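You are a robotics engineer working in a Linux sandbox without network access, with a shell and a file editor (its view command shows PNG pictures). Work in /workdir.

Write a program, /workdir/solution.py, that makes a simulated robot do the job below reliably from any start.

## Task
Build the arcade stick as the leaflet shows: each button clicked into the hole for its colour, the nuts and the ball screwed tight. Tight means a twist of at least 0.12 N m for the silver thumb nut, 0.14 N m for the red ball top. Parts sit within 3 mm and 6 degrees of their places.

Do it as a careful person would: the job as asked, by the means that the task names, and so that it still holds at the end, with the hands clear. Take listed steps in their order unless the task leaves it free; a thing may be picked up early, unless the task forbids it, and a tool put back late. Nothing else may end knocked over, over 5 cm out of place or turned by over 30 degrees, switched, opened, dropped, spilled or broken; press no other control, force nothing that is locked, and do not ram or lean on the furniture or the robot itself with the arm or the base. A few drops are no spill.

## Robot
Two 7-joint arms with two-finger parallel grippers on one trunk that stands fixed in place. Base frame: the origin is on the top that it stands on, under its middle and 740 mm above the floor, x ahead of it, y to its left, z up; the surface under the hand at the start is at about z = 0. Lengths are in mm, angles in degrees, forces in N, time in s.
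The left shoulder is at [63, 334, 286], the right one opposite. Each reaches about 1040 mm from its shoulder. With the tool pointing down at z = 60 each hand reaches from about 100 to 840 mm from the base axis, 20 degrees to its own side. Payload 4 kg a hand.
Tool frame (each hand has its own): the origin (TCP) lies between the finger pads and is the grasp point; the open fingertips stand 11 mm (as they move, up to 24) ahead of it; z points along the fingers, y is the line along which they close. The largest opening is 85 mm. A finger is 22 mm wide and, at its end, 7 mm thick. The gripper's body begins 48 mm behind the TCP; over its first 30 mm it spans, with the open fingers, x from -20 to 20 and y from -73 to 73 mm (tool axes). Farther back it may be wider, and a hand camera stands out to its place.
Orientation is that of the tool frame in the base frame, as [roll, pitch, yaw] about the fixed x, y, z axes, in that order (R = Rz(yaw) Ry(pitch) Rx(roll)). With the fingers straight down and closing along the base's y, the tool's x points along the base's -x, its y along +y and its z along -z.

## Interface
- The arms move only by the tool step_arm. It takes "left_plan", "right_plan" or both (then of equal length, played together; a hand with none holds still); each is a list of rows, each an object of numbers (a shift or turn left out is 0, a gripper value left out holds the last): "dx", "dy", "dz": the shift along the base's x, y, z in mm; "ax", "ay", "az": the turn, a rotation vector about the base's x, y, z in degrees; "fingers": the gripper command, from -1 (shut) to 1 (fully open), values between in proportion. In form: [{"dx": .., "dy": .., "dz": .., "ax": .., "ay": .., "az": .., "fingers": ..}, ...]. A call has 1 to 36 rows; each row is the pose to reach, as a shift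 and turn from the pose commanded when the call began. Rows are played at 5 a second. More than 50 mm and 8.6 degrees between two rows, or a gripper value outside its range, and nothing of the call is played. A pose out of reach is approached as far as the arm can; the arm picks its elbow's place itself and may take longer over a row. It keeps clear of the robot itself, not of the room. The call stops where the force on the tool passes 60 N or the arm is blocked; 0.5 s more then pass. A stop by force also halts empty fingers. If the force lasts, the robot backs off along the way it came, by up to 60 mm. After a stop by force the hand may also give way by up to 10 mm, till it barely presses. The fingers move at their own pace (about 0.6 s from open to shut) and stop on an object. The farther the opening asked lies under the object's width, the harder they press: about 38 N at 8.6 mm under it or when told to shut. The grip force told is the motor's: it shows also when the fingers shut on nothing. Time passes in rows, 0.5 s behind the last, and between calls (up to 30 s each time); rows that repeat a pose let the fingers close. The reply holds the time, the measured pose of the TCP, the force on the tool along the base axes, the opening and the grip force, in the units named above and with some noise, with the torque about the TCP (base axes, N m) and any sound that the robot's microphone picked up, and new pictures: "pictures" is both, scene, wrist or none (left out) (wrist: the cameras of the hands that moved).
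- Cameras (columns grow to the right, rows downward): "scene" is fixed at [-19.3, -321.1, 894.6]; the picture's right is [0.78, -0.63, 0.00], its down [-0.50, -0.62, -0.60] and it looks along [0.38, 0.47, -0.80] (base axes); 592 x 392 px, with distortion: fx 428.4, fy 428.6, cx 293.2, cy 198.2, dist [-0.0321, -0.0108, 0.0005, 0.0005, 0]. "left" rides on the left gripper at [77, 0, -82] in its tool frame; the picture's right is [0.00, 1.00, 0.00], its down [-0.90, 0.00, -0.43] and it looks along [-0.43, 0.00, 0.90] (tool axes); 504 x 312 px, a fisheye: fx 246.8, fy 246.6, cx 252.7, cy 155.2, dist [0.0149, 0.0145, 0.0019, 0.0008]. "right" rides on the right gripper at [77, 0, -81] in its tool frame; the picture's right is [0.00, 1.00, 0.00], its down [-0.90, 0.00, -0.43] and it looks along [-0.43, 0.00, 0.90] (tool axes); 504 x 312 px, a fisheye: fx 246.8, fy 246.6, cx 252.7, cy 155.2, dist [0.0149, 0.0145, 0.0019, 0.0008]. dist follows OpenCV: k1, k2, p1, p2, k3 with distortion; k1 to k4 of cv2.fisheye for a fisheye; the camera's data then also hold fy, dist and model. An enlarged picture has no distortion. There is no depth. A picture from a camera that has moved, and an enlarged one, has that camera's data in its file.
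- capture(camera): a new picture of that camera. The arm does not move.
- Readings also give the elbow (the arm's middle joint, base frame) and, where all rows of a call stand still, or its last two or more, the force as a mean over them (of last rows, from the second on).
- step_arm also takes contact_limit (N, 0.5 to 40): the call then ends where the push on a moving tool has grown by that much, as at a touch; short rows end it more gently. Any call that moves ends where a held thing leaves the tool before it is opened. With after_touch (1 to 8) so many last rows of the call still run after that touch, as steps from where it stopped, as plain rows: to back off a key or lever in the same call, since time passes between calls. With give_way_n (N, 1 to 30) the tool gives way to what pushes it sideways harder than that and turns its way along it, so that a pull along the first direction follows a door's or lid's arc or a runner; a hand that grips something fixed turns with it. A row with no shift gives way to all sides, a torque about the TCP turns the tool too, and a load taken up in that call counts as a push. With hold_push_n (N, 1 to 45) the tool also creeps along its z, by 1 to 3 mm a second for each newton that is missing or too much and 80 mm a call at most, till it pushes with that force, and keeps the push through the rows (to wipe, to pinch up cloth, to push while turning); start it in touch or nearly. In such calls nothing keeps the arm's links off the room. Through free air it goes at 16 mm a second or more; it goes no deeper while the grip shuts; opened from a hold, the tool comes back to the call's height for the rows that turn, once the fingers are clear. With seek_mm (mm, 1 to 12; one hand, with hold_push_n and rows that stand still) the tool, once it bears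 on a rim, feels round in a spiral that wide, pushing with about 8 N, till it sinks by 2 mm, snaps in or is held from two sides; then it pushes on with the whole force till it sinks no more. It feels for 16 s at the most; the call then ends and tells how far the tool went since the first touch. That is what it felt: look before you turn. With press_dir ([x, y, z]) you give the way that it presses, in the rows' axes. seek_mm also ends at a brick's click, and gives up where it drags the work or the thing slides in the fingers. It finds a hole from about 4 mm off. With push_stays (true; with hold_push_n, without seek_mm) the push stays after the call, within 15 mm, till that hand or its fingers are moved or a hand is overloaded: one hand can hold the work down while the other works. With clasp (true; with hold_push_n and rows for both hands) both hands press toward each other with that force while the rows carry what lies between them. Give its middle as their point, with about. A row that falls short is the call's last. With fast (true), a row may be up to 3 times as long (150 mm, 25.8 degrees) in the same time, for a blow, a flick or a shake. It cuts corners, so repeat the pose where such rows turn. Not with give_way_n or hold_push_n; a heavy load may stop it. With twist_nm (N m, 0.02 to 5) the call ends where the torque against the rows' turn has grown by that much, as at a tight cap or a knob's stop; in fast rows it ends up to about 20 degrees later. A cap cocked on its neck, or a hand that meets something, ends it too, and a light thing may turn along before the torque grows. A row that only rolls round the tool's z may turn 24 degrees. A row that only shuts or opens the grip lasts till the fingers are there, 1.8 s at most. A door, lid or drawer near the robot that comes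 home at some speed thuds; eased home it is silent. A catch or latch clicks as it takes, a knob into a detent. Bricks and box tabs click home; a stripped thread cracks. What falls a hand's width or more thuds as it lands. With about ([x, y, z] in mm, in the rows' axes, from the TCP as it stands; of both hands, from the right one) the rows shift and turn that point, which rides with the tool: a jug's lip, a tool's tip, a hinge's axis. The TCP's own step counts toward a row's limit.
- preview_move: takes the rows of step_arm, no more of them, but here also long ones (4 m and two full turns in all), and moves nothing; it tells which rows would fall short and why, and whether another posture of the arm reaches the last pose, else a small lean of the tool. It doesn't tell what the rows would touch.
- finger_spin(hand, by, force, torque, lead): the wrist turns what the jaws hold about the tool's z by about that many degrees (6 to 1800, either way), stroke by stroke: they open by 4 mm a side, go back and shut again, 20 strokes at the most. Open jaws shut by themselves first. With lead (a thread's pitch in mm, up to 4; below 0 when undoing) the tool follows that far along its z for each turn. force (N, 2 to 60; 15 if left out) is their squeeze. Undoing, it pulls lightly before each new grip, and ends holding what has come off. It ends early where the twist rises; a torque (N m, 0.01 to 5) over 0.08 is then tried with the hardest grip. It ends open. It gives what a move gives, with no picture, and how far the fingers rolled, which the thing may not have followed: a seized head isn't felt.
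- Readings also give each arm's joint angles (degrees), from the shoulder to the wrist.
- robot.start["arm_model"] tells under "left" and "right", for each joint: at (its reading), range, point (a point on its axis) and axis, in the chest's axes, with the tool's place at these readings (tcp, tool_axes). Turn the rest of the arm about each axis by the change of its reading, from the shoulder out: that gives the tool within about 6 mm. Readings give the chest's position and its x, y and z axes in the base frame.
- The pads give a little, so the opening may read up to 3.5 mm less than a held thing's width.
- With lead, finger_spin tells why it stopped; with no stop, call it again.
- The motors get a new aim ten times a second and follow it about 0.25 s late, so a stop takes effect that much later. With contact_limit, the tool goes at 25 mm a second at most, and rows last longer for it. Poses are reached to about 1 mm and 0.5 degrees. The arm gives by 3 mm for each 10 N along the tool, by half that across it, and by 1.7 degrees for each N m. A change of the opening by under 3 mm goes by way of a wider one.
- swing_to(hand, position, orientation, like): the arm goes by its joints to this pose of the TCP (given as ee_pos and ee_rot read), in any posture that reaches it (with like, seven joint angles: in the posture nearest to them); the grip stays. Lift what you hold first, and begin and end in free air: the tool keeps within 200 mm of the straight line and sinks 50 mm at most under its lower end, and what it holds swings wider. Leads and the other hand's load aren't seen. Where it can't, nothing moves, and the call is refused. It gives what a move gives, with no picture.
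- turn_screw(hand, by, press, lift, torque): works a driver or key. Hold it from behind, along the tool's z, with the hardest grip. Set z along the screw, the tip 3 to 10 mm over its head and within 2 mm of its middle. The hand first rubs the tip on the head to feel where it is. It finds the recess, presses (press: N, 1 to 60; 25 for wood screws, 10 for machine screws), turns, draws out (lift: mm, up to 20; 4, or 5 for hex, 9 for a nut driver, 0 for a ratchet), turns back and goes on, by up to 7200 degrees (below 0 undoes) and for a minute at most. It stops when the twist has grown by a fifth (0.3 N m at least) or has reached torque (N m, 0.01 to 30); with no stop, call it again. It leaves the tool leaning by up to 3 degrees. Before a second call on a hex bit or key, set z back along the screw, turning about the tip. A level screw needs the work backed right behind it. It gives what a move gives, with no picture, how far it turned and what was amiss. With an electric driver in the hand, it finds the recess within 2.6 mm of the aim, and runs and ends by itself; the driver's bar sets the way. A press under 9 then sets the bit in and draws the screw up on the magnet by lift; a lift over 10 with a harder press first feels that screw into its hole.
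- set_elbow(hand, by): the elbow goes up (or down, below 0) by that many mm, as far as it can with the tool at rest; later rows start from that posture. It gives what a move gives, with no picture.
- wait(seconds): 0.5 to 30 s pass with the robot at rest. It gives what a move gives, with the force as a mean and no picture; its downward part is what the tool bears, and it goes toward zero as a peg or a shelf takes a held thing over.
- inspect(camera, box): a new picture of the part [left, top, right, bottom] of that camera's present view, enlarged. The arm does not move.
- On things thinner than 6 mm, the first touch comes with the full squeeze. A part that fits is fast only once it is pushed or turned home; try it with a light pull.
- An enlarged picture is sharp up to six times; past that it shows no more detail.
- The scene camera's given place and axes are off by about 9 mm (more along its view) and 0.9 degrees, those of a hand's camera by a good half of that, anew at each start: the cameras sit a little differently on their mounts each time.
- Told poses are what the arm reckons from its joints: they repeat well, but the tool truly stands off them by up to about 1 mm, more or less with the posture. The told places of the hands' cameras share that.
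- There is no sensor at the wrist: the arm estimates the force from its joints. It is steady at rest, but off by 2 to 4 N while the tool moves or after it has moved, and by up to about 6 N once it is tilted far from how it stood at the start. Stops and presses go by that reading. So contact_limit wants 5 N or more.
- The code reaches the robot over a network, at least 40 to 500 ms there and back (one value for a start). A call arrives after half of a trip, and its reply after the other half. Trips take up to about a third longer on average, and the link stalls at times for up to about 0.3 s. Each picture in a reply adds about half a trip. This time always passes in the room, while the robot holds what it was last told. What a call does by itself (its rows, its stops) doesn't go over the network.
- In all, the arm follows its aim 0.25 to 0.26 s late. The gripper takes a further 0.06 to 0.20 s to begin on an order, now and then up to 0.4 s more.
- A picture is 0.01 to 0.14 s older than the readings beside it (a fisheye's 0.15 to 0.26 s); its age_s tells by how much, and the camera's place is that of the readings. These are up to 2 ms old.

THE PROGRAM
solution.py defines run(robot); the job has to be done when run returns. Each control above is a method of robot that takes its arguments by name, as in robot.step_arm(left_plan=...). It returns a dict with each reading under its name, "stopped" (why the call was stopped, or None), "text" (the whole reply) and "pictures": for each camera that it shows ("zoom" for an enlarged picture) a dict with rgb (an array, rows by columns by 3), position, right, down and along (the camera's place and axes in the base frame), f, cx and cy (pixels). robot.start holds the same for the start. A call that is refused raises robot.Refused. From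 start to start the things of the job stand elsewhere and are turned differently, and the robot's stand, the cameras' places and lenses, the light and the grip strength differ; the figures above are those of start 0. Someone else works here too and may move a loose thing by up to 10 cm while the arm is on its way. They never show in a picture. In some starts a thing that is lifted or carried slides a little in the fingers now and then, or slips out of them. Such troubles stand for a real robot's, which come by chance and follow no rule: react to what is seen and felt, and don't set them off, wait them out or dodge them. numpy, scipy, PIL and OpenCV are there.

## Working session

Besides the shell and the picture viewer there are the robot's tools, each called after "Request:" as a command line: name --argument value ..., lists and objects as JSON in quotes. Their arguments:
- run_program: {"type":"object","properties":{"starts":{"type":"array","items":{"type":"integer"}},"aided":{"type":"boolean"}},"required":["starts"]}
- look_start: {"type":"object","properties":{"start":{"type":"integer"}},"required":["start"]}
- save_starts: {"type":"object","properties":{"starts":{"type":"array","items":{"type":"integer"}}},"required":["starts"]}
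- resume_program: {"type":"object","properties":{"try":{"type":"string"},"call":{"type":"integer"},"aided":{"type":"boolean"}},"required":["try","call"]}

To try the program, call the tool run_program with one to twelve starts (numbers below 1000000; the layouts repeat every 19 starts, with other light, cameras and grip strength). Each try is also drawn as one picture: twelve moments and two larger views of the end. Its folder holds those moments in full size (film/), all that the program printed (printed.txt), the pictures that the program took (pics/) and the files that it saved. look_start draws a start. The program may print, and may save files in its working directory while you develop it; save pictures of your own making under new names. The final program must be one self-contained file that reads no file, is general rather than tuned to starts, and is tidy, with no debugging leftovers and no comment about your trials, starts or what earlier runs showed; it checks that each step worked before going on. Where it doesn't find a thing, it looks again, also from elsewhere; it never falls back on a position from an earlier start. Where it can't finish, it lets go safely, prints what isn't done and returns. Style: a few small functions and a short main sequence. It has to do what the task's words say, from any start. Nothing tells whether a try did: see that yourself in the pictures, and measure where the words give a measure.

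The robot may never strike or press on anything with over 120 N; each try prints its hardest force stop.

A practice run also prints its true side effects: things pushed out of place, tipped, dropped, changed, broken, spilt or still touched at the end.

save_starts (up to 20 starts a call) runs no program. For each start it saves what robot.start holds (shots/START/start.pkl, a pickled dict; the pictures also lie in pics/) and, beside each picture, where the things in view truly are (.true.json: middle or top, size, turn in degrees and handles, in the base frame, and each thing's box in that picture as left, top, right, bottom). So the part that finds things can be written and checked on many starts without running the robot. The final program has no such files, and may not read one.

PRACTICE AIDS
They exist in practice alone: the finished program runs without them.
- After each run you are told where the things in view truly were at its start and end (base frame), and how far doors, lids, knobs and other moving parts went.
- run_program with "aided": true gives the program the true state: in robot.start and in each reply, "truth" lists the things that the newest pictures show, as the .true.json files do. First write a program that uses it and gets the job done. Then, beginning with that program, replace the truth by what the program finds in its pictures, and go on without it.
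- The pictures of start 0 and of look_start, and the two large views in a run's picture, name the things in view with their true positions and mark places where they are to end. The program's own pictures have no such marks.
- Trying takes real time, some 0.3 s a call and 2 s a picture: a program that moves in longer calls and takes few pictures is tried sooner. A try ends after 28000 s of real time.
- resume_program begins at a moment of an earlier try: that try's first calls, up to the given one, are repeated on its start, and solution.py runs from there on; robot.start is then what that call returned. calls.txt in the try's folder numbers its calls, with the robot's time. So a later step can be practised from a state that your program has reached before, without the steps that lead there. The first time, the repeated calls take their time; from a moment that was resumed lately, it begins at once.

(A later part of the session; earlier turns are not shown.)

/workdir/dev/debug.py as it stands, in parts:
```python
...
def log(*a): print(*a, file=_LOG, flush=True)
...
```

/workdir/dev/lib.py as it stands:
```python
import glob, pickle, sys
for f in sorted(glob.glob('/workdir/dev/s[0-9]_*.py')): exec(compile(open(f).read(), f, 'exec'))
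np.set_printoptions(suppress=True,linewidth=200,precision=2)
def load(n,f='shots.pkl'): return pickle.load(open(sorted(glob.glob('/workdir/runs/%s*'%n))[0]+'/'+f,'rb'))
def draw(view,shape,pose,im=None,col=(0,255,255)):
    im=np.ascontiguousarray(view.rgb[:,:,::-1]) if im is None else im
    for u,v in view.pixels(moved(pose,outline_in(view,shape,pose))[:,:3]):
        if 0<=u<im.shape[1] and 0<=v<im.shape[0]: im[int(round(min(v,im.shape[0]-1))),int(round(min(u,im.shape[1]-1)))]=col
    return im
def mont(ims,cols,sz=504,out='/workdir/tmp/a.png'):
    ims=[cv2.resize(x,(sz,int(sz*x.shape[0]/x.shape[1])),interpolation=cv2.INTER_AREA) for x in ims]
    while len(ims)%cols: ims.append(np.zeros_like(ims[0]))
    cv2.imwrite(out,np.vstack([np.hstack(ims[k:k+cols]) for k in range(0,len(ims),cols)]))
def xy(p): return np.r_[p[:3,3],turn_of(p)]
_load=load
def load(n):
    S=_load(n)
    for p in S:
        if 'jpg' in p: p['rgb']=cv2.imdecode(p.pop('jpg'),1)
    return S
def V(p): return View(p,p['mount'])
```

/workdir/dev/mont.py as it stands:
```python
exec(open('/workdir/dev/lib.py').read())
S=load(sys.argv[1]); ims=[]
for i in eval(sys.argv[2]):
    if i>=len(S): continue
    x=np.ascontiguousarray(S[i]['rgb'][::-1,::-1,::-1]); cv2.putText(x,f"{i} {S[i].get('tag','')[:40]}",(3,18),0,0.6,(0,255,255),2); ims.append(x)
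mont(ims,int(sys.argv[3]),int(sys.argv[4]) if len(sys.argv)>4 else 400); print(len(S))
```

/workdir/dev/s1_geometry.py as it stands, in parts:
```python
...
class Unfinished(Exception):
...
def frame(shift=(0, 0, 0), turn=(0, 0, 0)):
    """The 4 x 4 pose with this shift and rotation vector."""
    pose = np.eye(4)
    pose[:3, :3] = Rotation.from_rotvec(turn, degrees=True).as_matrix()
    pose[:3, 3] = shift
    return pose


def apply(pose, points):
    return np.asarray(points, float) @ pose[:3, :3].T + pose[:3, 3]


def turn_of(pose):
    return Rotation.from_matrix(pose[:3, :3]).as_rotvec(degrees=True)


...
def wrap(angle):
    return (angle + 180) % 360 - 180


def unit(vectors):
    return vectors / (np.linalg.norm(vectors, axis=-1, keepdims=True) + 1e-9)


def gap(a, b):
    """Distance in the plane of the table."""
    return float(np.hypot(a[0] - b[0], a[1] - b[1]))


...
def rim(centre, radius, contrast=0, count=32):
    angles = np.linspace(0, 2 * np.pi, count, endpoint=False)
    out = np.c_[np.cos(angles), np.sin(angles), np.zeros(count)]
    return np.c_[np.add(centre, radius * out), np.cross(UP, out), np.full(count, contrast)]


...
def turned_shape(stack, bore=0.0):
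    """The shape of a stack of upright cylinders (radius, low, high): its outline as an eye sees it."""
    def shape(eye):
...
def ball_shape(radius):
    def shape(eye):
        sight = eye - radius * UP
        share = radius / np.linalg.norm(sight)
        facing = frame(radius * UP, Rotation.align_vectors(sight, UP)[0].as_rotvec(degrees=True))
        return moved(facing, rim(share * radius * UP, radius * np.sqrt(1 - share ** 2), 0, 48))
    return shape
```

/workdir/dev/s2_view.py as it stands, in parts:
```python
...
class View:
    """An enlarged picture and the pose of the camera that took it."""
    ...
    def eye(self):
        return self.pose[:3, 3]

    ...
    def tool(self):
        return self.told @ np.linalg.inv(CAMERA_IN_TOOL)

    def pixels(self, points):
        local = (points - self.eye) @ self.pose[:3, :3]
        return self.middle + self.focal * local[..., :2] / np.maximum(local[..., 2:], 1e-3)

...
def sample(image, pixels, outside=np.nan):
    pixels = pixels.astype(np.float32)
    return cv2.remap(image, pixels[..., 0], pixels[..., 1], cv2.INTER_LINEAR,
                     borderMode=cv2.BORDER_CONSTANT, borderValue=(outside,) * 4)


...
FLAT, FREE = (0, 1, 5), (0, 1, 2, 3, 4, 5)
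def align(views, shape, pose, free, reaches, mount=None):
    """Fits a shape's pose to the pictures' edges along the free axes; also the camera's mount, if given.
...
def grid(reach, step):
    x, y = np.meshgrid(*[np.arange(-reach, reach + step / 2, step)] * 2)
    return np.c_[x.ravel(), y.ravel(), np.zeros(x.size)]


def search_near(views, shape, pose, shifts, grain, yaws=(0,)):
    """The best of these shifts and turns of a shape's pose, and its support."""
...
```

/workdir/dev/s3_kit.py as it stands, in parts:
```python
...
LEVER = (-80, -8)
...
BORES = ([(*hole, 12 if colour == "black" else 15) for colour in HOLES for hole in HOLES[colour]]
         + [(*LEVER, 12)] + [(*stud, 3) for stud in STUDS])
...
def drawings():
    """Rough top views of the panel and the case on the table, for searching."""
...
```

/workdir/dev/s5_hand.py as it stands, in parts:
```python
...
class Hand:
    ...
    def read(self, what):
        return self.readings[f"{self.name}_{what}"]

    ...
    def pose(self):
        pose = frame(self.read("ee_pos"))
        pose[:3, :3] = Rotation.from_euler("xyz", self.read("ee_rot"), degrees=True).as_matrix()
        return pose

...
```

```bash
cd /workdir; cat > tmp/t1.py <<'EOF'
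exec(open('/workdir/dev/lib.py').read())
s=pickle.load(open(f'/workdir/shots/0/start.pkl','rb'))
for k,v in s['arm_model']['left'].items(): print(k,v)
print(s['arm_model']['right']['range'])
print(s['text'][-600:])
EOF
python3 tmp/t1.py | cut -c1-400; python3 dev/mont.py 014_start28 "[0,1,14,15,16,17,18,23,24,25,26,27]" 4 470; grep "shot" runs/014_start28/log.txt | tr '\n' ' ' | cut -c1-900
```

```text
at [36.12, 30.45, 64.44, 83.59, -27.42, 82.98, -151.5]
range [[-175.0, 175.0], [-126.0, 126.0], [-175.0, 175.0], [2.0, 145.0], [-175.0, 175.0], [-117.0, 117.0], [-175.0, 175.0]]
point [[60.0, 330.0, -128.3], [63.2, 334.3, 0.0], [153.1, 276.6, 181.4], [241.6, 208.6, 359.8], [425.8, 302.1, 331.7], [518.4, 352.0, 318.9], [518.6, 352.0, 151.4]]
axis [[0.0, 0.0, -1.0], [0.5895, 0.8078, 0.0], [0.4094, -0.2987, 0.8621], [-0.3739, 0.8069, 0.4572], [0.8727, 0.473, -0.121], [-0.4765, 0.8792, 0.0001], [0.001, 0.0007, -1.0]]
slides [False, False, False, False, False, False, False]
tcp [518.8, 352.1, 9.4]
tool_axes [[-1.0, 0.0008, -0.001], [0.0008, 1.0, 0.0007], [0.001, 0.0007, -1.0]]
[[-175.0, 175.0], [-126.0, 126.0], [-175.0, 175.0], [2.0, 145.0], [-175.0, 175.0], [-117.0, 117.0], [-175.0, 175.0]]
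0, 0.1, 180.0]
left_force: [0.0, 0.0, 0.0]
left_torque: [0.0, 0.0, 0.0]
left_gripper_width: 85.3
left_grip_force: 0.1
left_joint angles: [36.1, 30.5, 64.4, 83.6, -27.4, 83.0, -151.5]
left_elbow: [241.0, 209.0, 645.8]
right_ee_pos: [449.8, -95.8, 281.8]
right_ee_rot: [-180.0, 0.0, 180.0]
right_force: [0.0, 0.0, 0.0]
right_torque: [0.0, 0.0, 0.0]
right_gripper_width: 85.3
right_grip_force: 0.0
right_joint angles: [10.7, 24.3, -30.4, 84.0, 12.4, 75.1, 137.9]
right_elbow: [228.1, -304.9, 671.0]
chest position: [0.1, 0.1, 285.9]
chest axes: [[1.0, 0.0004, 0.0], [-0.0004, 1.0, 0.0], [0.0, 0.0, 1.0]]
28
#7 shot 0 wide #10 shot 1 wide #13 shot 2 look<calibrate #16 shot 3 look<calibrate #19 shot 4 look<calibrate #22 shot 5 look<calibrate #25 shot 6 look #28 shot 7 look #32 shot 8 look #36 shot 9 look #39 shot 10 look #45 shot 11 look #47 shot 12 look #54 shot 13 look #58 shot 14  #61 shot 15  #64 shot 16  #67 shot 17  #70 shot 18  #74 shot 19 look<calibrate #77 shot 20 look<calibrate #80 shot 21 look<calibrate #83 shot 22 look<calibrate #87 shot 23  #90 shot 24  #93 shot 25  #96 shot 26  #99 shot 27  
```

View /workdir/tmp/a.png

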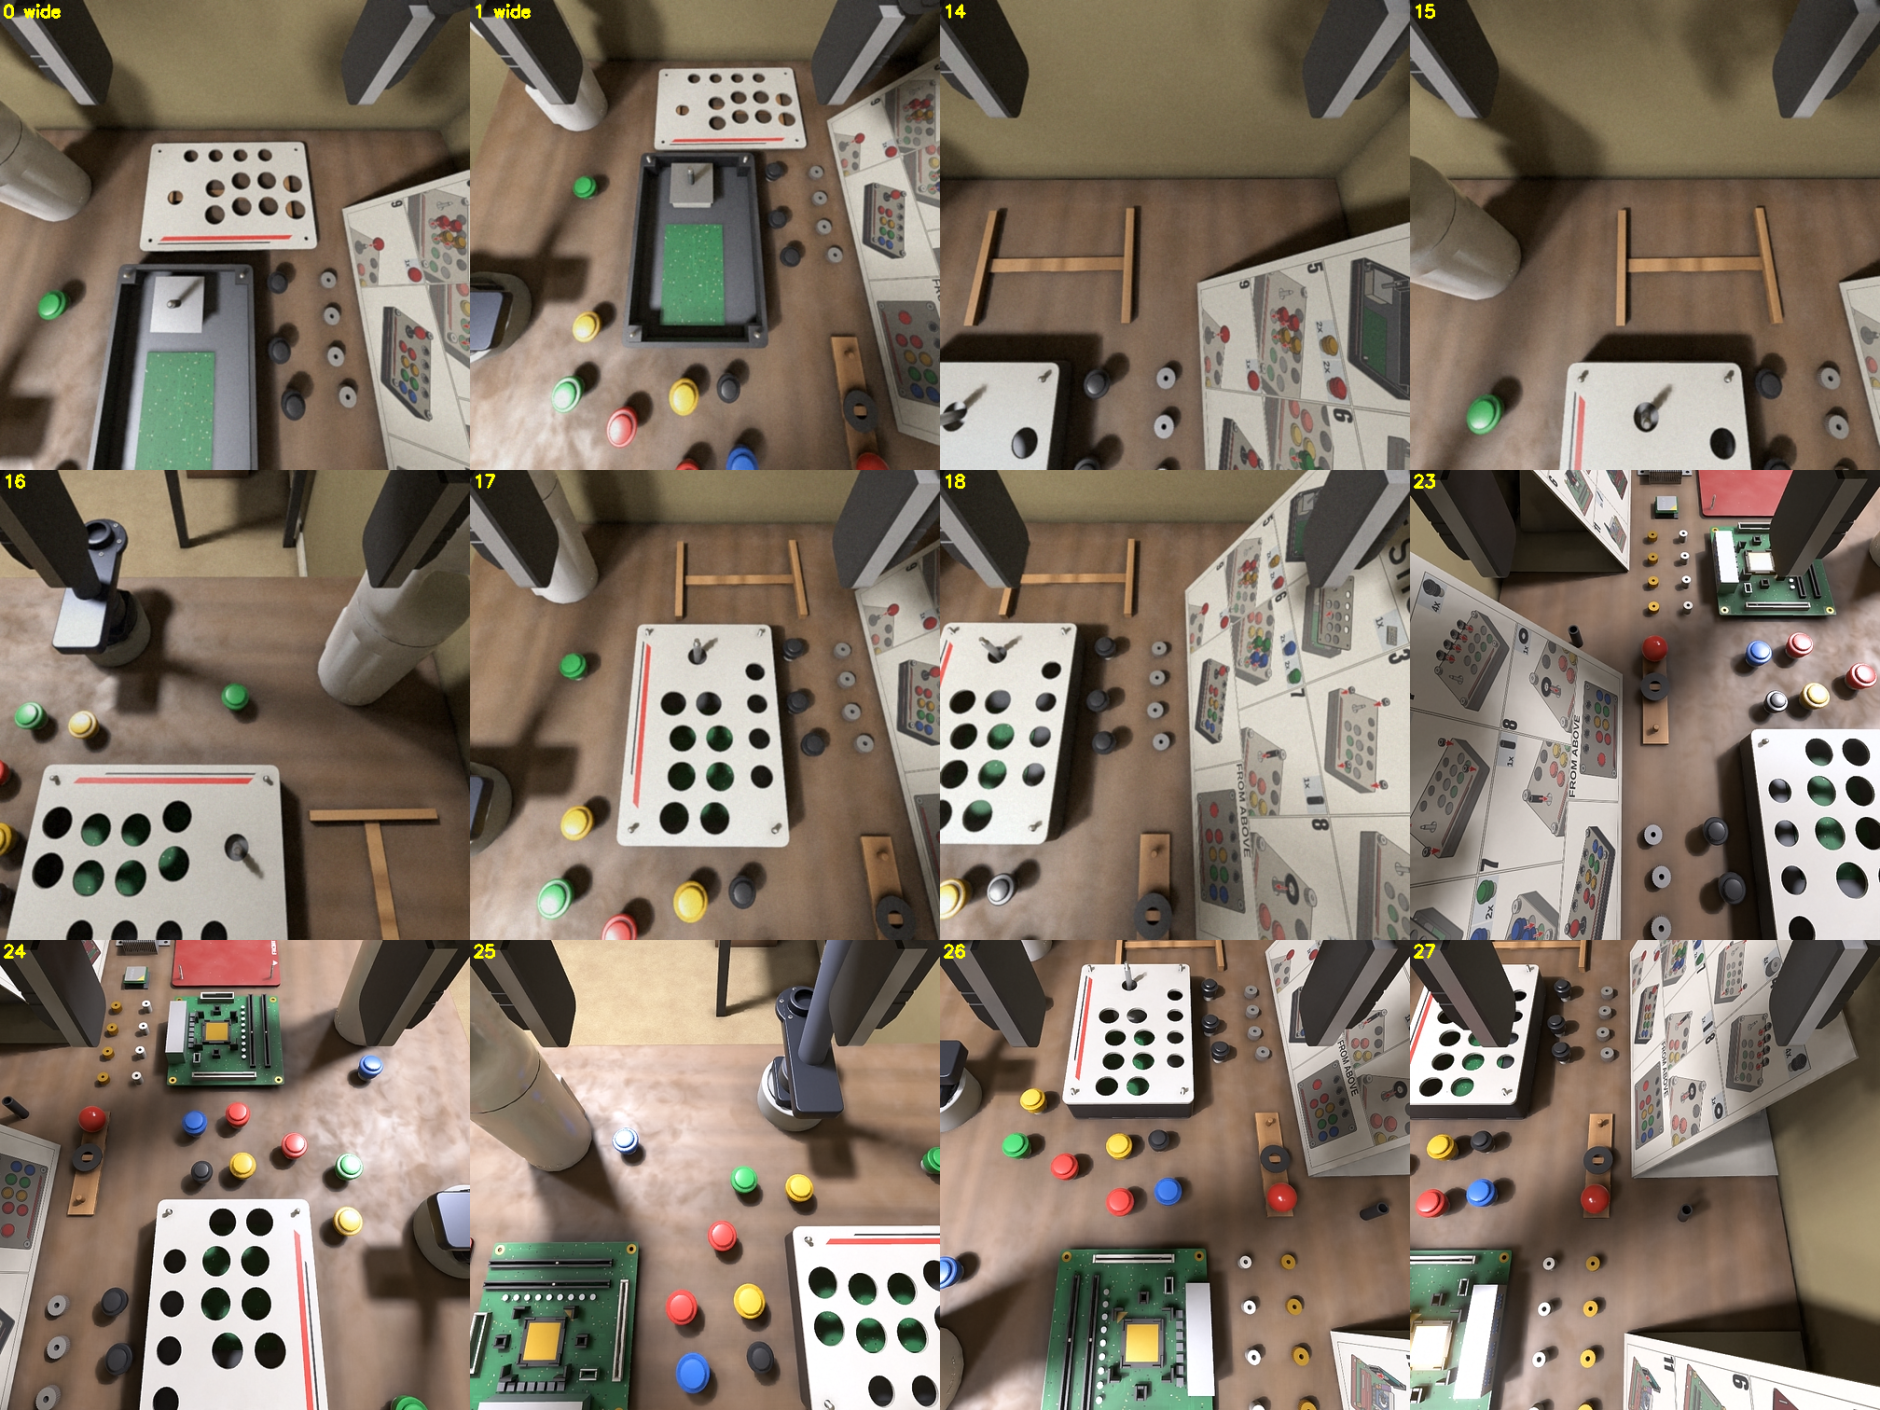

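```bash
cd /workdir; cat > tmp/t1.py <<'EOF'
exec(open('/workdir/dev/lib.py').read())
ims=[]
for k in (19,22,24,26,27,30):
    S=load('014_start%d'%k)
    for i in (14,17,24,27):
        rgb=cv2.GaussianBlur(S[i]['rgb'].astype(np.float32)+4,(0,0),2); l=np.log(rgb)
        a,b=l[...,0]-l[...,1],l[...,1]-l[...,2]
        H=np.histogram2d(b.ravel(),a.ravel(),bins=120,range=[[-0.3,0.7],[-0.3,0.7]])[0]
        H=np.clip(np.log1p(H)/8*255,0,255).astype(np.uint8)[::-1]; H=cv2.applyColorMap(H,cv2.COLORMAP_INFERNO)
        H[:,36]=80; H[83]=80; H[:,60]=50; H[59]=50
        ims+=[S[i]['rgb'][::-1,::-1,::-1],H]
mont(ims,8,230)
EOF
python3 tmp/t1.py
```

```text
(no output)
```

View /workdir/tmp/a.png

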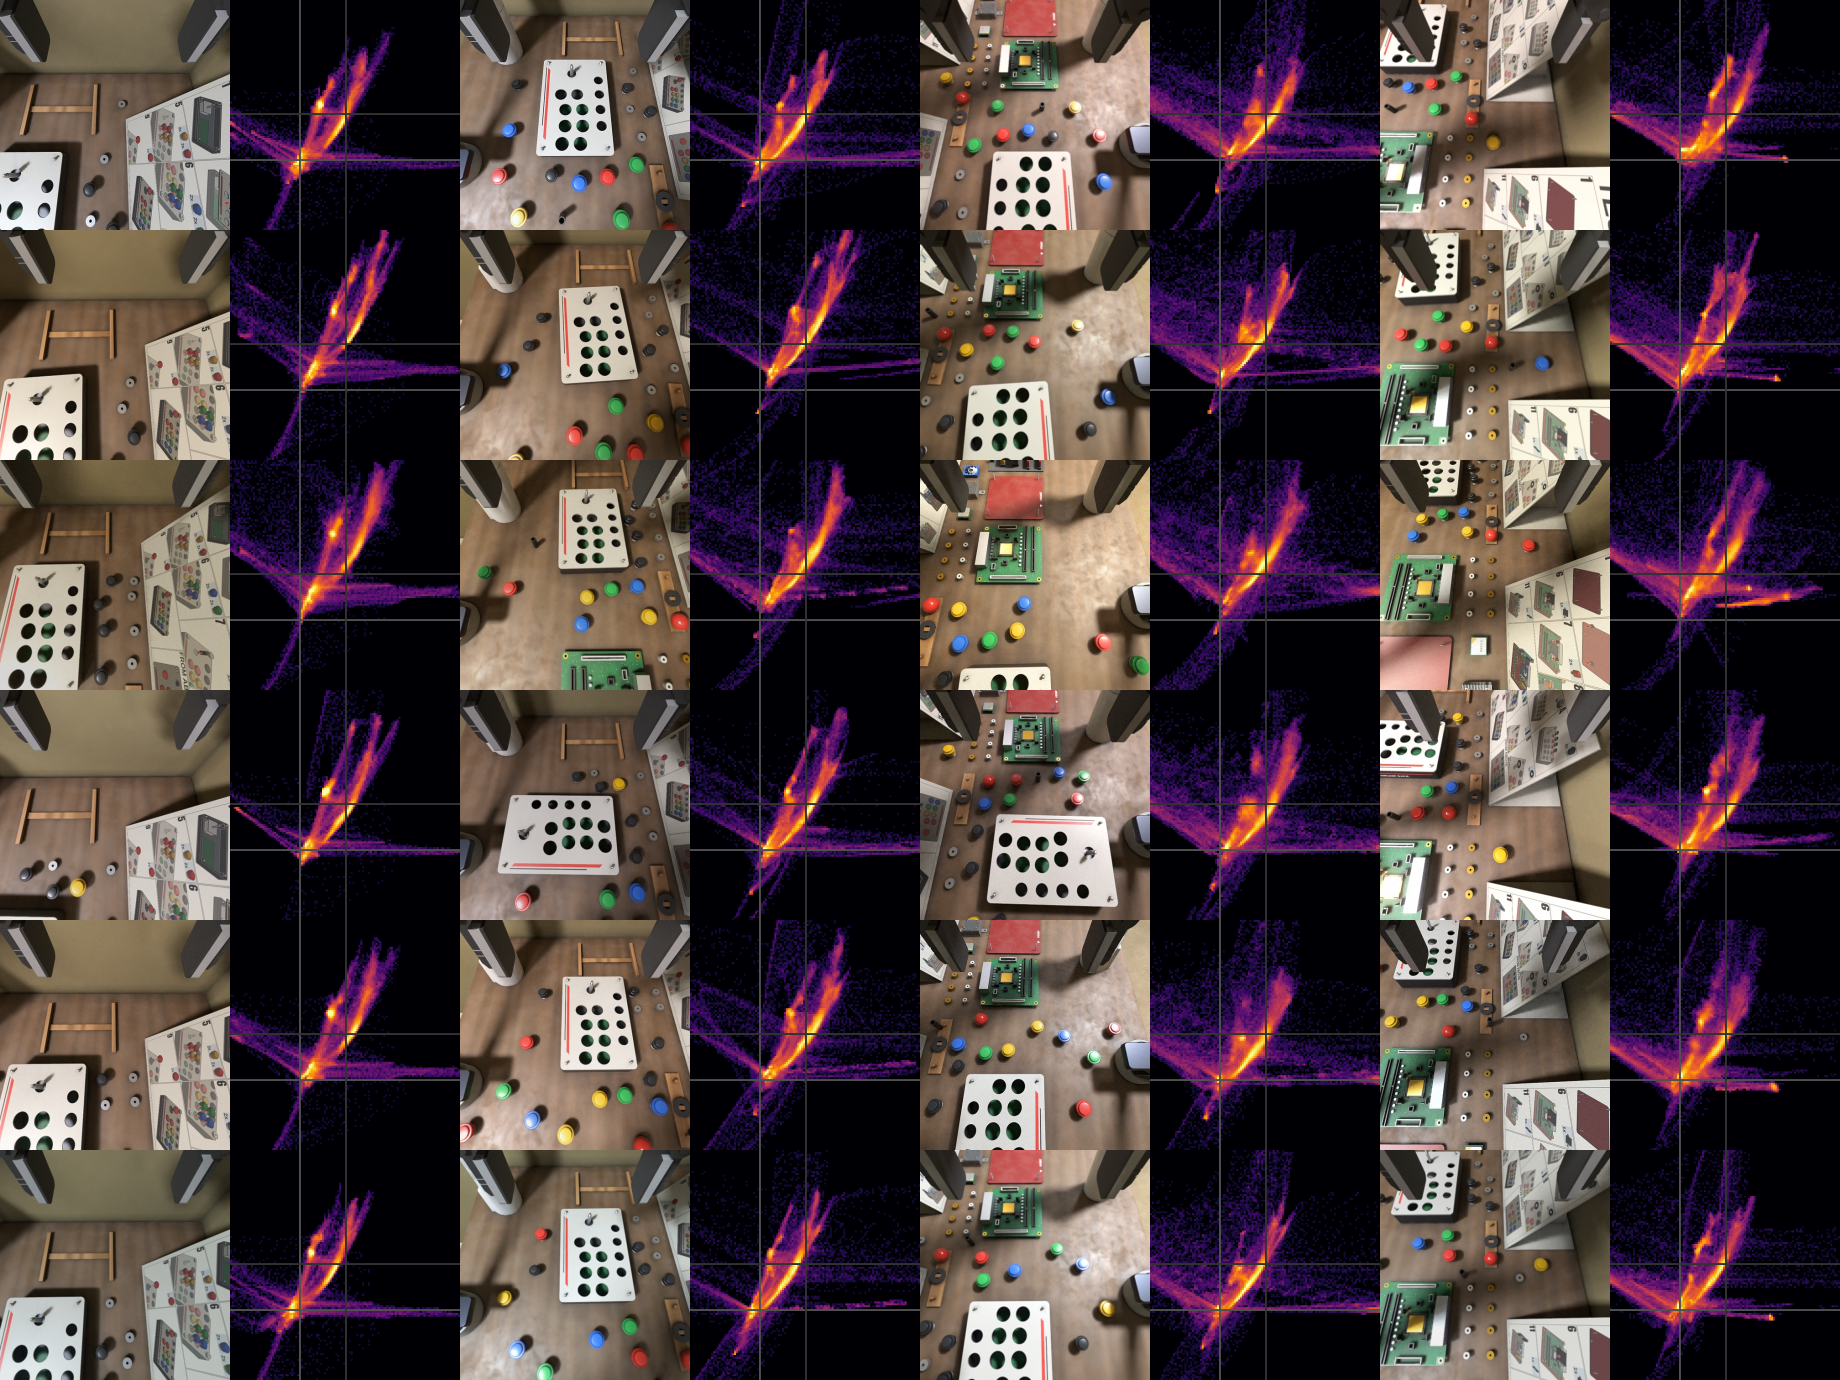

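```bash
cd /workdir; cat > tmp/t1.py <<'EOF'
exec(open('/workdir/dev/lib.py').read())
import json,time
def truth(k):
    T=[]
    for f in glob.glob(f'/workdir/shots/{k%19}/pics/*.true.json'):
        for t in json.load(open(f))['things']:
            if not any(t['name']==u['name'] and t['centre']==u['centre'] for u in T): T.append(t)
    return T
def feat(im): return np.dstack([im.mean(2), 4*(im[...,1]-(im[...,0]+im[...,2])/2)]).astype(np.float32)
def search_plate(view, drawing, height):
    centre = view.eye + view.pose[:3, 2] * (view.eye[2] - height) / -view.pose[2, 2]
    u, v = np.meshgrid(*[np.arange(-480, 480, 4.0)] * 2)
    best = (-1, None); F=cv2.GaussianBlur(feat(view.image),(0,0),1.5); drawing=cv2.resize(drawing,None,fx=.5,fy=.5,interpolation=cv2.INTER_AREA)
    for yaw in range(0, 360, 4):
        plane = frame(centre, (0, 0, yaw))
        flat = np.nan_to_num(sample(F-F.mean((0,1)), view.pixels(apply(plane, np.dstack([u, v, 0 * u])))))
        scores = cv2.matchTemplate(flat + 1e-3 * np.sin(u, dtype=np.float32)[..., None], drawing, cv2.TM_CCOEFF_NORMED)
        _, score, _, corner = cv2.minMaxLoc(scores)
        if score > best[0]:
            x, y = 4 * np.array(corner) + 2*np.array(drawing.shape[1::-1]) - 482
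            best = (score, plane @ frame((x, y, 0)))
    return best[1], best[0]
P,C=drawings()
ims=[]
for k in range(19,31):
    S=load('014_start%d'%k); T={t['name']:t for t in truth(k)}
    out=[]
    for i in (0,1):
        v=V(S[i])
        for name,D,z in (('button panel',P,18),('arcade stick case',C,20)):
            t0=time.time(); p,s=search_plate(v,feat(D),z); t=T[name]
            out.append('%s %.2f d%3.0f a%4.0f'%(name[0],s,gap(p[:3,3],t['centre']),wrap(turn_of(p)[2]-t['yaw'])))
    print(k,' | '.join(out),round(time.time()-t0,1))
    ims.append(S[23]['rgb'][::-1,::-1,::-1][120:,:330])
mont(ims,6,300)
EOF
python3 tmp/t1.py
```

```text
19 b 0.84 d  6 a   0 | a 0.71 d 82 a-178 | b 0.83 d  5 a   0 | a 0.85 d 10 a   2 0.9
20 b 0.80 d  7 a  -1 | a 0.82 d 63 a-178 | b 0.75 d  9 a  -1 | a 0.86 d  2 a  -2 1.0
21 b 0.80 d 14 a  -1 | a 0.77 d 90 a-179 | b 0.84 d 14 a  -1 | a 0.87 d 86 a-179 0.9
22 b 0.83 d  3 a   0 | a 0.77 d 72 a-178 | b 0.80 d  4 a   0 | a 0.87 d  1 a  -2 0.9
23 b 0.84 d  5 a   0 | a 0.79 d  5 a   2 | b 0.85 d  9 a   0 | a 0.88 d  6 a   2 0.9
24 b 0.73 d  2 a   0 | a 0.82 d  6 a   1 | b 0.74 d  4 a   0 | a 0.88 d  6 a   1 0.9
25 b 0.80 d  2 a   1 | a 0.77 d 68 a-178 | b 0.81 d  5 a   1 | a 0.83 d  0 a   2 1.0
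26 b 0.84 d  7 a   0 | a 0.73 d 85 a-179 | b 0.87 d  7 a   0 | a 0.83 d 80 a-179 0.9
27 b 0.84 d  6 a   0 | a 0.76 d 83 a-178 | b 0.82 d  7 a   0 | a 0.87 d 13 a   2 0.9
28 b 0.79 d  7 a  -1 | a 0.70 d 73 a-174 | b 0.82 d  2 a  -1 | a 0.81 d 12 a   2 1.0
29 b 0.71 d  2 a   0 | a 0.73 d 78 a 178 | b 0.69 d  3 a   0 | a 0.85 d 78 a 178 0.9
30 b 0.85 d  6 a   0 | a 0.77 d  3 a   2 | b 0.74 d 10 a   0 | a 0.88 d  5 a   2 0.9
```

View /workdir/tmp/a.png

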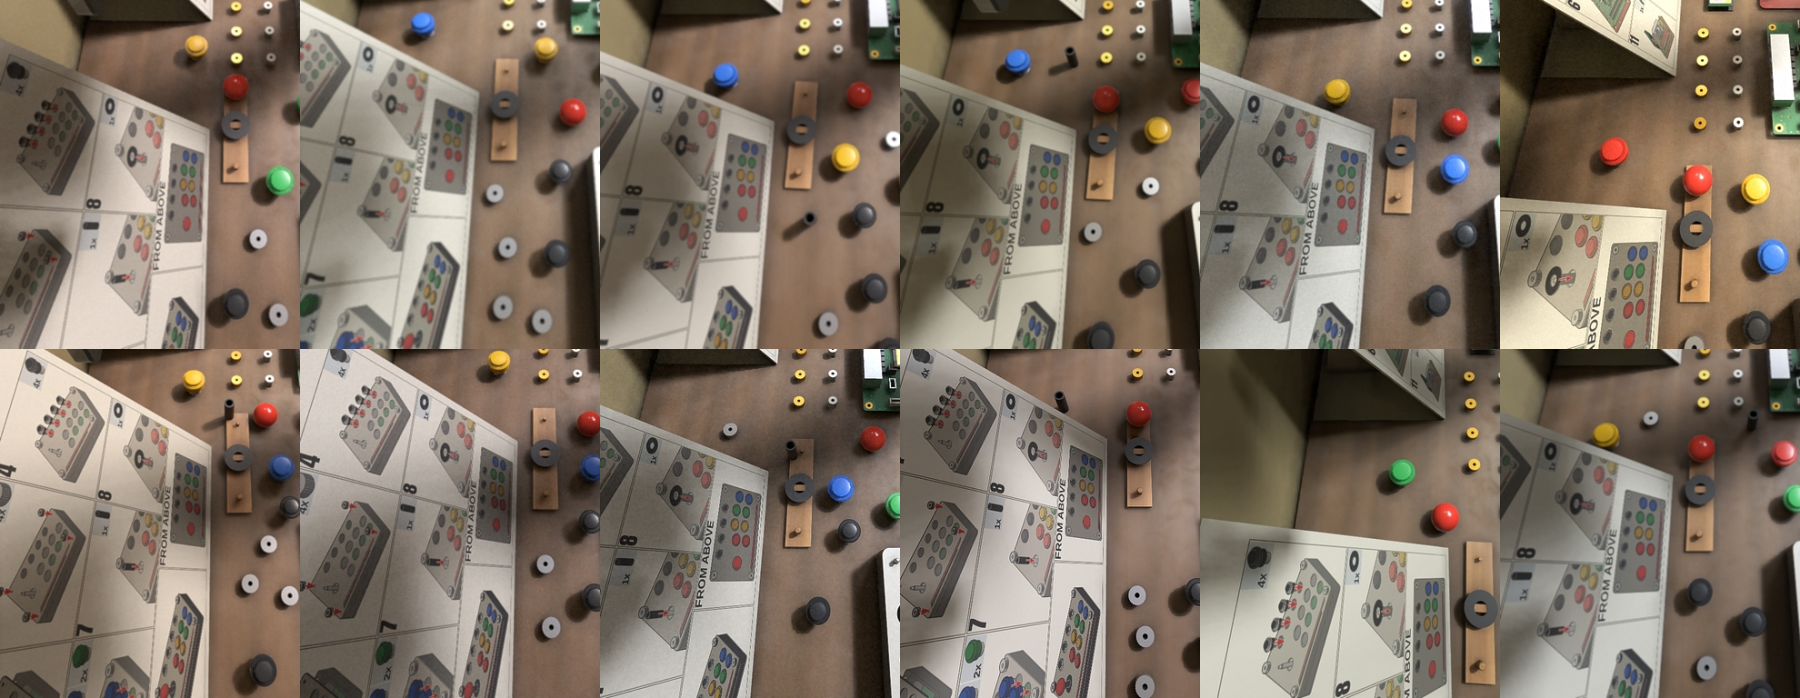

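```bash
cd /workdir; cat >> dev/lib.py <<'EOF'
import json,time
def truth(k):
    T=[]
    for f in glob.glob(f'/workdir/shots/{k%19}/pics/*.true.json'):
        for t in json.load(open(f))['things']:
            if not any(t['name']==u['name'] and t['centre']==u['centre'] for u in T): T.append(t)
    return T
EOF
cat > tmp/t1.py <<'EOF'
exec(open('/workdir/dev/lib.py').read())
S0=load('011'); A=load('012'); B=load('013')
def near_shape(dr,cut,far):
    def shape(eye):
        out=[]
        for x,y,r in BORES:
            if r<5 or (x,y)==LEVER: continue
            o=rim((x,y,0),r+dr,1,32); c=(unit(o[:,:2]-(x,y))*unit(eye[:2]-(x,y))).sum(1)
            out.append(o[c>cut])
            if far: o=o[c<-cut].copy(); o[:,2]=-4; out.append(o)
        return np.vstack(out)
    return shape
for name,shape in (('old',panel_shape),('near',near_shape(0,0,0)),('near-.2',near_shape(-.2,0,0)),('both',near_shape(0,0.05,1)),('both-.1',near_shape(-.1,0.05,1))):
    vs=[V(S0[i]) for i in range(18,22)]; m=S0[22]['mount']
    for v in vs: v.pose=v.told@m
    p,m,q=align(vs,shape,frame((272.56,143.19,52),(0,0,-89.76)),FLAT,(2,1,1,0.7),m)
    print(name,xy(p),xy(m),round(q,2))
    for sh,shots,p0 in ((turned_shape([(9.8,0,13)],2.75),A[0:2],(439.6,65,0)),(turned_shape([(7,0,42)],5),B[0:2],(247,-97.8,0)),(turned_shape([(19,0,2)],7.5),B[6:8],(464.4,-70.6,14)),(ball_shape(17.5),B[12:14],(463,-127.6,6)),(turned_shape([(11,0,8),(14.7,13,24),(16.5,24,26.7),(12.5,28,33.2)]),A[12:14],(343.6,-23.4,0)),(turned_shape([(8,0,8),(11.7,13,24),(13.5,24,26.7),(9.5,28,33.2)]),A[9:12],(220.5,-20,-1))):
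        vs=[View(s,m) for s in shots]; p,_,q=align(vs,sh,frame(p0),(0,1,2),(2,1,0.5)); print('    ',xy(p)[:3],round(q,2),end='')
    print()
EOF
python3 tmp/t1.py
```

```text
old [272.56 143.19  52.     0.     0.   -89.76] [ 2.7   0.52  0.33  0.58 -0.07 -0.02] 0.83
     [439.8   64.96  -1.14] 0.59     [247.29 -97.81  -0.6 ] 0.86     [464.37 -70.66  14.12] 0.83     [ 464.19 -127.5     4.17] 0.96     [344.67 -23.49  -2.31] 0.78     [220.61 -20.59  -0.87] 0.59
near [272.56 143.19  52.     0.     0.   -89.75] [ 2.8  -0.26  1.16  0.51 -0.09 -0.04] 1.0
     [439.73  65.01  -2.25] 0.6     [247.24 -97.76  -1.8 ] 0.85     [464.27 -70.64  13.  ] 0.83     [ 464.04 -127.45    3.11] 0.94     [344.58 -23.45  -3.45] 0.79     [220.57 -20.76  -1.69] 0.63
near-.2 [272.57 143.19  52.     0.     0.   -89.75] [ 2.68  0.35  0.72  0.58 -0.07 -0.03] 1.0
     [439.81  64.97  -1.52] 0.59     [247.3  -97.81  -1.01] 0.87     [464.35 -70.67  13.77] 0.82     [ 464.22 -127.51    3.72] 0.97     [344.68 -23.49  -2.72] 0.79     [220.62 -20.59  -1.22] 0.63
both [272.44 143.09  52.     0.     0.   -89.76] [ 2.84 -0.39  1.06  0.47 -0.1  -0.02] 0.91
     [439.69  65.02  -2.17] 0.6     [247.25 -97.76  -1.83] 0.85     [464.26 -70.63  12.98] 0.83     [ 463.99 -127.44    3.15] 0.98     [344.54 -23.43  -3.38] 0.81     [220.58 -20.82  -1.57] 0.65
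both-.1 [272.46 143.13  52.     0.     0.   -89.75] [ 2.74 -0.38  0.93  0.46 -0.08 -0.03] 0.89
     [439.71  64.97  -2.07] 0.6     [247.27 -97.79  -1.74] 0.85     [464.25 -70.66  13.16] 0.82     [ 464.   -127.47    3.27] 0.97     [344.55 -23.46  -3.28] 0.8     [220.61 -20.83  -1.38] 0.64
```

```bash
cd /workdir; cat > tmp/t1.py <<'EOF'
exec(open('/workdir/dev/lib.py').read())
def near_shape(dr,cut):
    def shape(eye):
        out=[]
        for x,y,r in BORES:
            if r<5: continue
            o=rim((x,y,0),r+dr,1,32); c=(unit(o[:,:2]-(x,y))*unit(eye[:2]-(x,y))).sum(1)
            out.append(o[c>cut])
        return np.vstack(out)
    return shape
sh=near_shape(-0.1,-0.1)
def calibrate(views, shape, pose):
    points=shape(np.array([0,0,1e3]))[:,:3]
    seen=[]
    for v in views:
        p,s=search_near([v],shape,pose,grid(24,2),2,range(-6,7,2))
        p,_,q=align([v],shape,p,(0,1,2,5),(2,1)); seen.append(v.pixels(apply(p,points)))
    def misses(c):
        for v in views: v.pose=v.told@frame(c[:3],c[3:6])
        p=pose@frame((c[6],c[7],0),(0,0,c[8]))
        return np.concatenate([(v.pixels(apply(p,points))-s).ravel() for v,s in zip(views,seen)]+[0.3*c[:6]])
    c=least_squares(misses,np.zeros(9)).x; misses(c)
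    return align(views,shape,pose@frame((c[6],c[7],0),(0,0,c[8])),FLAT,(3,2,1,1),frame(c[:3],c[3:6]))
for k in (19,21,22,24,25,27,29,30):
    S=load('014_start%d'%k); t={t['name']:t for t in truth(k)}['button panel']
    vs=[View(S[i],np.eye(4)) for i in range(2,6)]
    p,m,q=calibrate(vs,sh,frame((t['centre'][0]+8,t['centre'][1]-9,18),(0,0,t['yaw']+2)))
    print(k,xy(p)[[0,1,5]]-[*t['centre'][:2],t['yaw']],xy(m),round(q,2))
    out=[]
    for i in (1,2,3,4,5,8,9):
        v=View(S[i],m); p2,_,q=align([v],sh,p,(0,1,2,5),(3,2,1,1)); d=np.linalg.inv(p)@p2
        loc=v.tool[:3,:3].T@(p2[:3,3]-p[:3,3]); out.append('h%3.0f %5.1f %5.1f %5.1f'%(v.eye[2]-18,loc[0],loc[1],d[2,3]))
    print('   ',' |'.join(out))
EOF
python3 tmp/t1.py
```

```text
19 [-0.39 -0.41  0.05] [-0.5   4.84  5.79  0.02  0.08 -0.12] 1.0
    h431  -0.3  -0.3   0.1 |h278   0.0   0.0  -0.2 |h219  -0.1  -0.0  -0.1 |h279  -0.0  -0.1  -0.2 |h229   0.0  -0.0   0.1 |h136   0.0   0.0  -0.2 |h 92   0.5   0.7   0.1
21 [-0.25  1.08  0.14] [ 4.86  6.56  5.82 -0.31  0.65 -0.4 ] 0.99
    h431  -1.0  -0.3  -0.2 |h280   0.0  -0.0  -0.1 |h220   0.1   0.1   0.3 |h279  -0.1  -0.1  -0.5 |h229  -0.0   0.0   0.0 |h137   0.1   0.0  -0.3 |h 92   1.4   0.5  -0.2
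22 [-0.53  0.95  0.3 ] [ 2.28 -0.21  1.72  0.37 -0.26  0.3 ] 0.99
    h433   0.1  -0.7  -1.0 |h280  -0.0  -0.1   0.2 |h220   0.1   0.1   0.1 |h280  -0.1  -0.1  -0.3 |h230  -0.0   0.0   0.2 |h137   0.2  -0.3   0.1 |h 93  -0.5  -0.4  -0.1
24 [ 1.09 -0.96  0.29] [-4.28 -4.4   8.64 -0.16  0.09  0.2 ] 0.99
    h425   0.1  -0.9  -0.5 |h273  -0.1   0.1   0.1 |h212  -0.2  -0.2  -0.5 |h272  -0.1  -0.2  -0.3 |h223   0.0   0.2  -0.5 |h130  -0.2   0.2  -0.5 |h 86   0.8   0.3  -0.6
25 [-0.28  0.13 -0.7 ] [-0.04 -0.8   5.16  0.24  0.08  0.11] 1.0
    h429  -0.3  -1.8   0.3 |h277  -0.0  -0.1   0.3 |h218   0.4   0.2   0.9 |h278   0.2   0.2   0.1 |h228  -0.2  -0.0   0.1 |h134   0.5   0.6   0.5 |h 89   0.1   1.0   0.4
27 [0.73 0.52 0.43] [ 3.07  0.09  5.01 -0.71 -0.25 -0.27] 0.99
    h430  -0.6   0.5   1.0 |h278   0.0  -0.0  -0.1 |h218   0.1   0.1   0.2 |h277  -0.1  -0.1  -0.4 |h228  -0.1  -0.0   0.1 |h136   0.1  -0.0   0.1 |h 90   1.2  -0.5  -0.2
29 [ 0.27 -0.19 -0.08] [-0.84 -0.41  7.3  -0.1   0.14  0.24] 0.99
    h428  -0.6  -1.7   0.3 |h275   0.0   0.1  -0.3 |h215   0.0   0.0   0.4 |h276   0.0   0.1  -0.1 |h225  -0.1  -0.1  -0.1 |h133   0.2   0.5  -0.0 |h 88  -0.3  -0.5   0.1
30 [ 0.18  0.68 -0.04] [ 1.29 -3.07 -4.07 -0.25 -0.71  0.35] 0.99
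    h437   0.5  -0.5   0.3 |h284  -0.0  -0.1   0.4 |h225   0.0   0.0   0.0 |h285  -0.1  -0.1  -0.3 |h235   0.0   0.0   0.0 |h142  -0.4   0.3   0.0 |h 98  -0.4   0.1  -0.1
```

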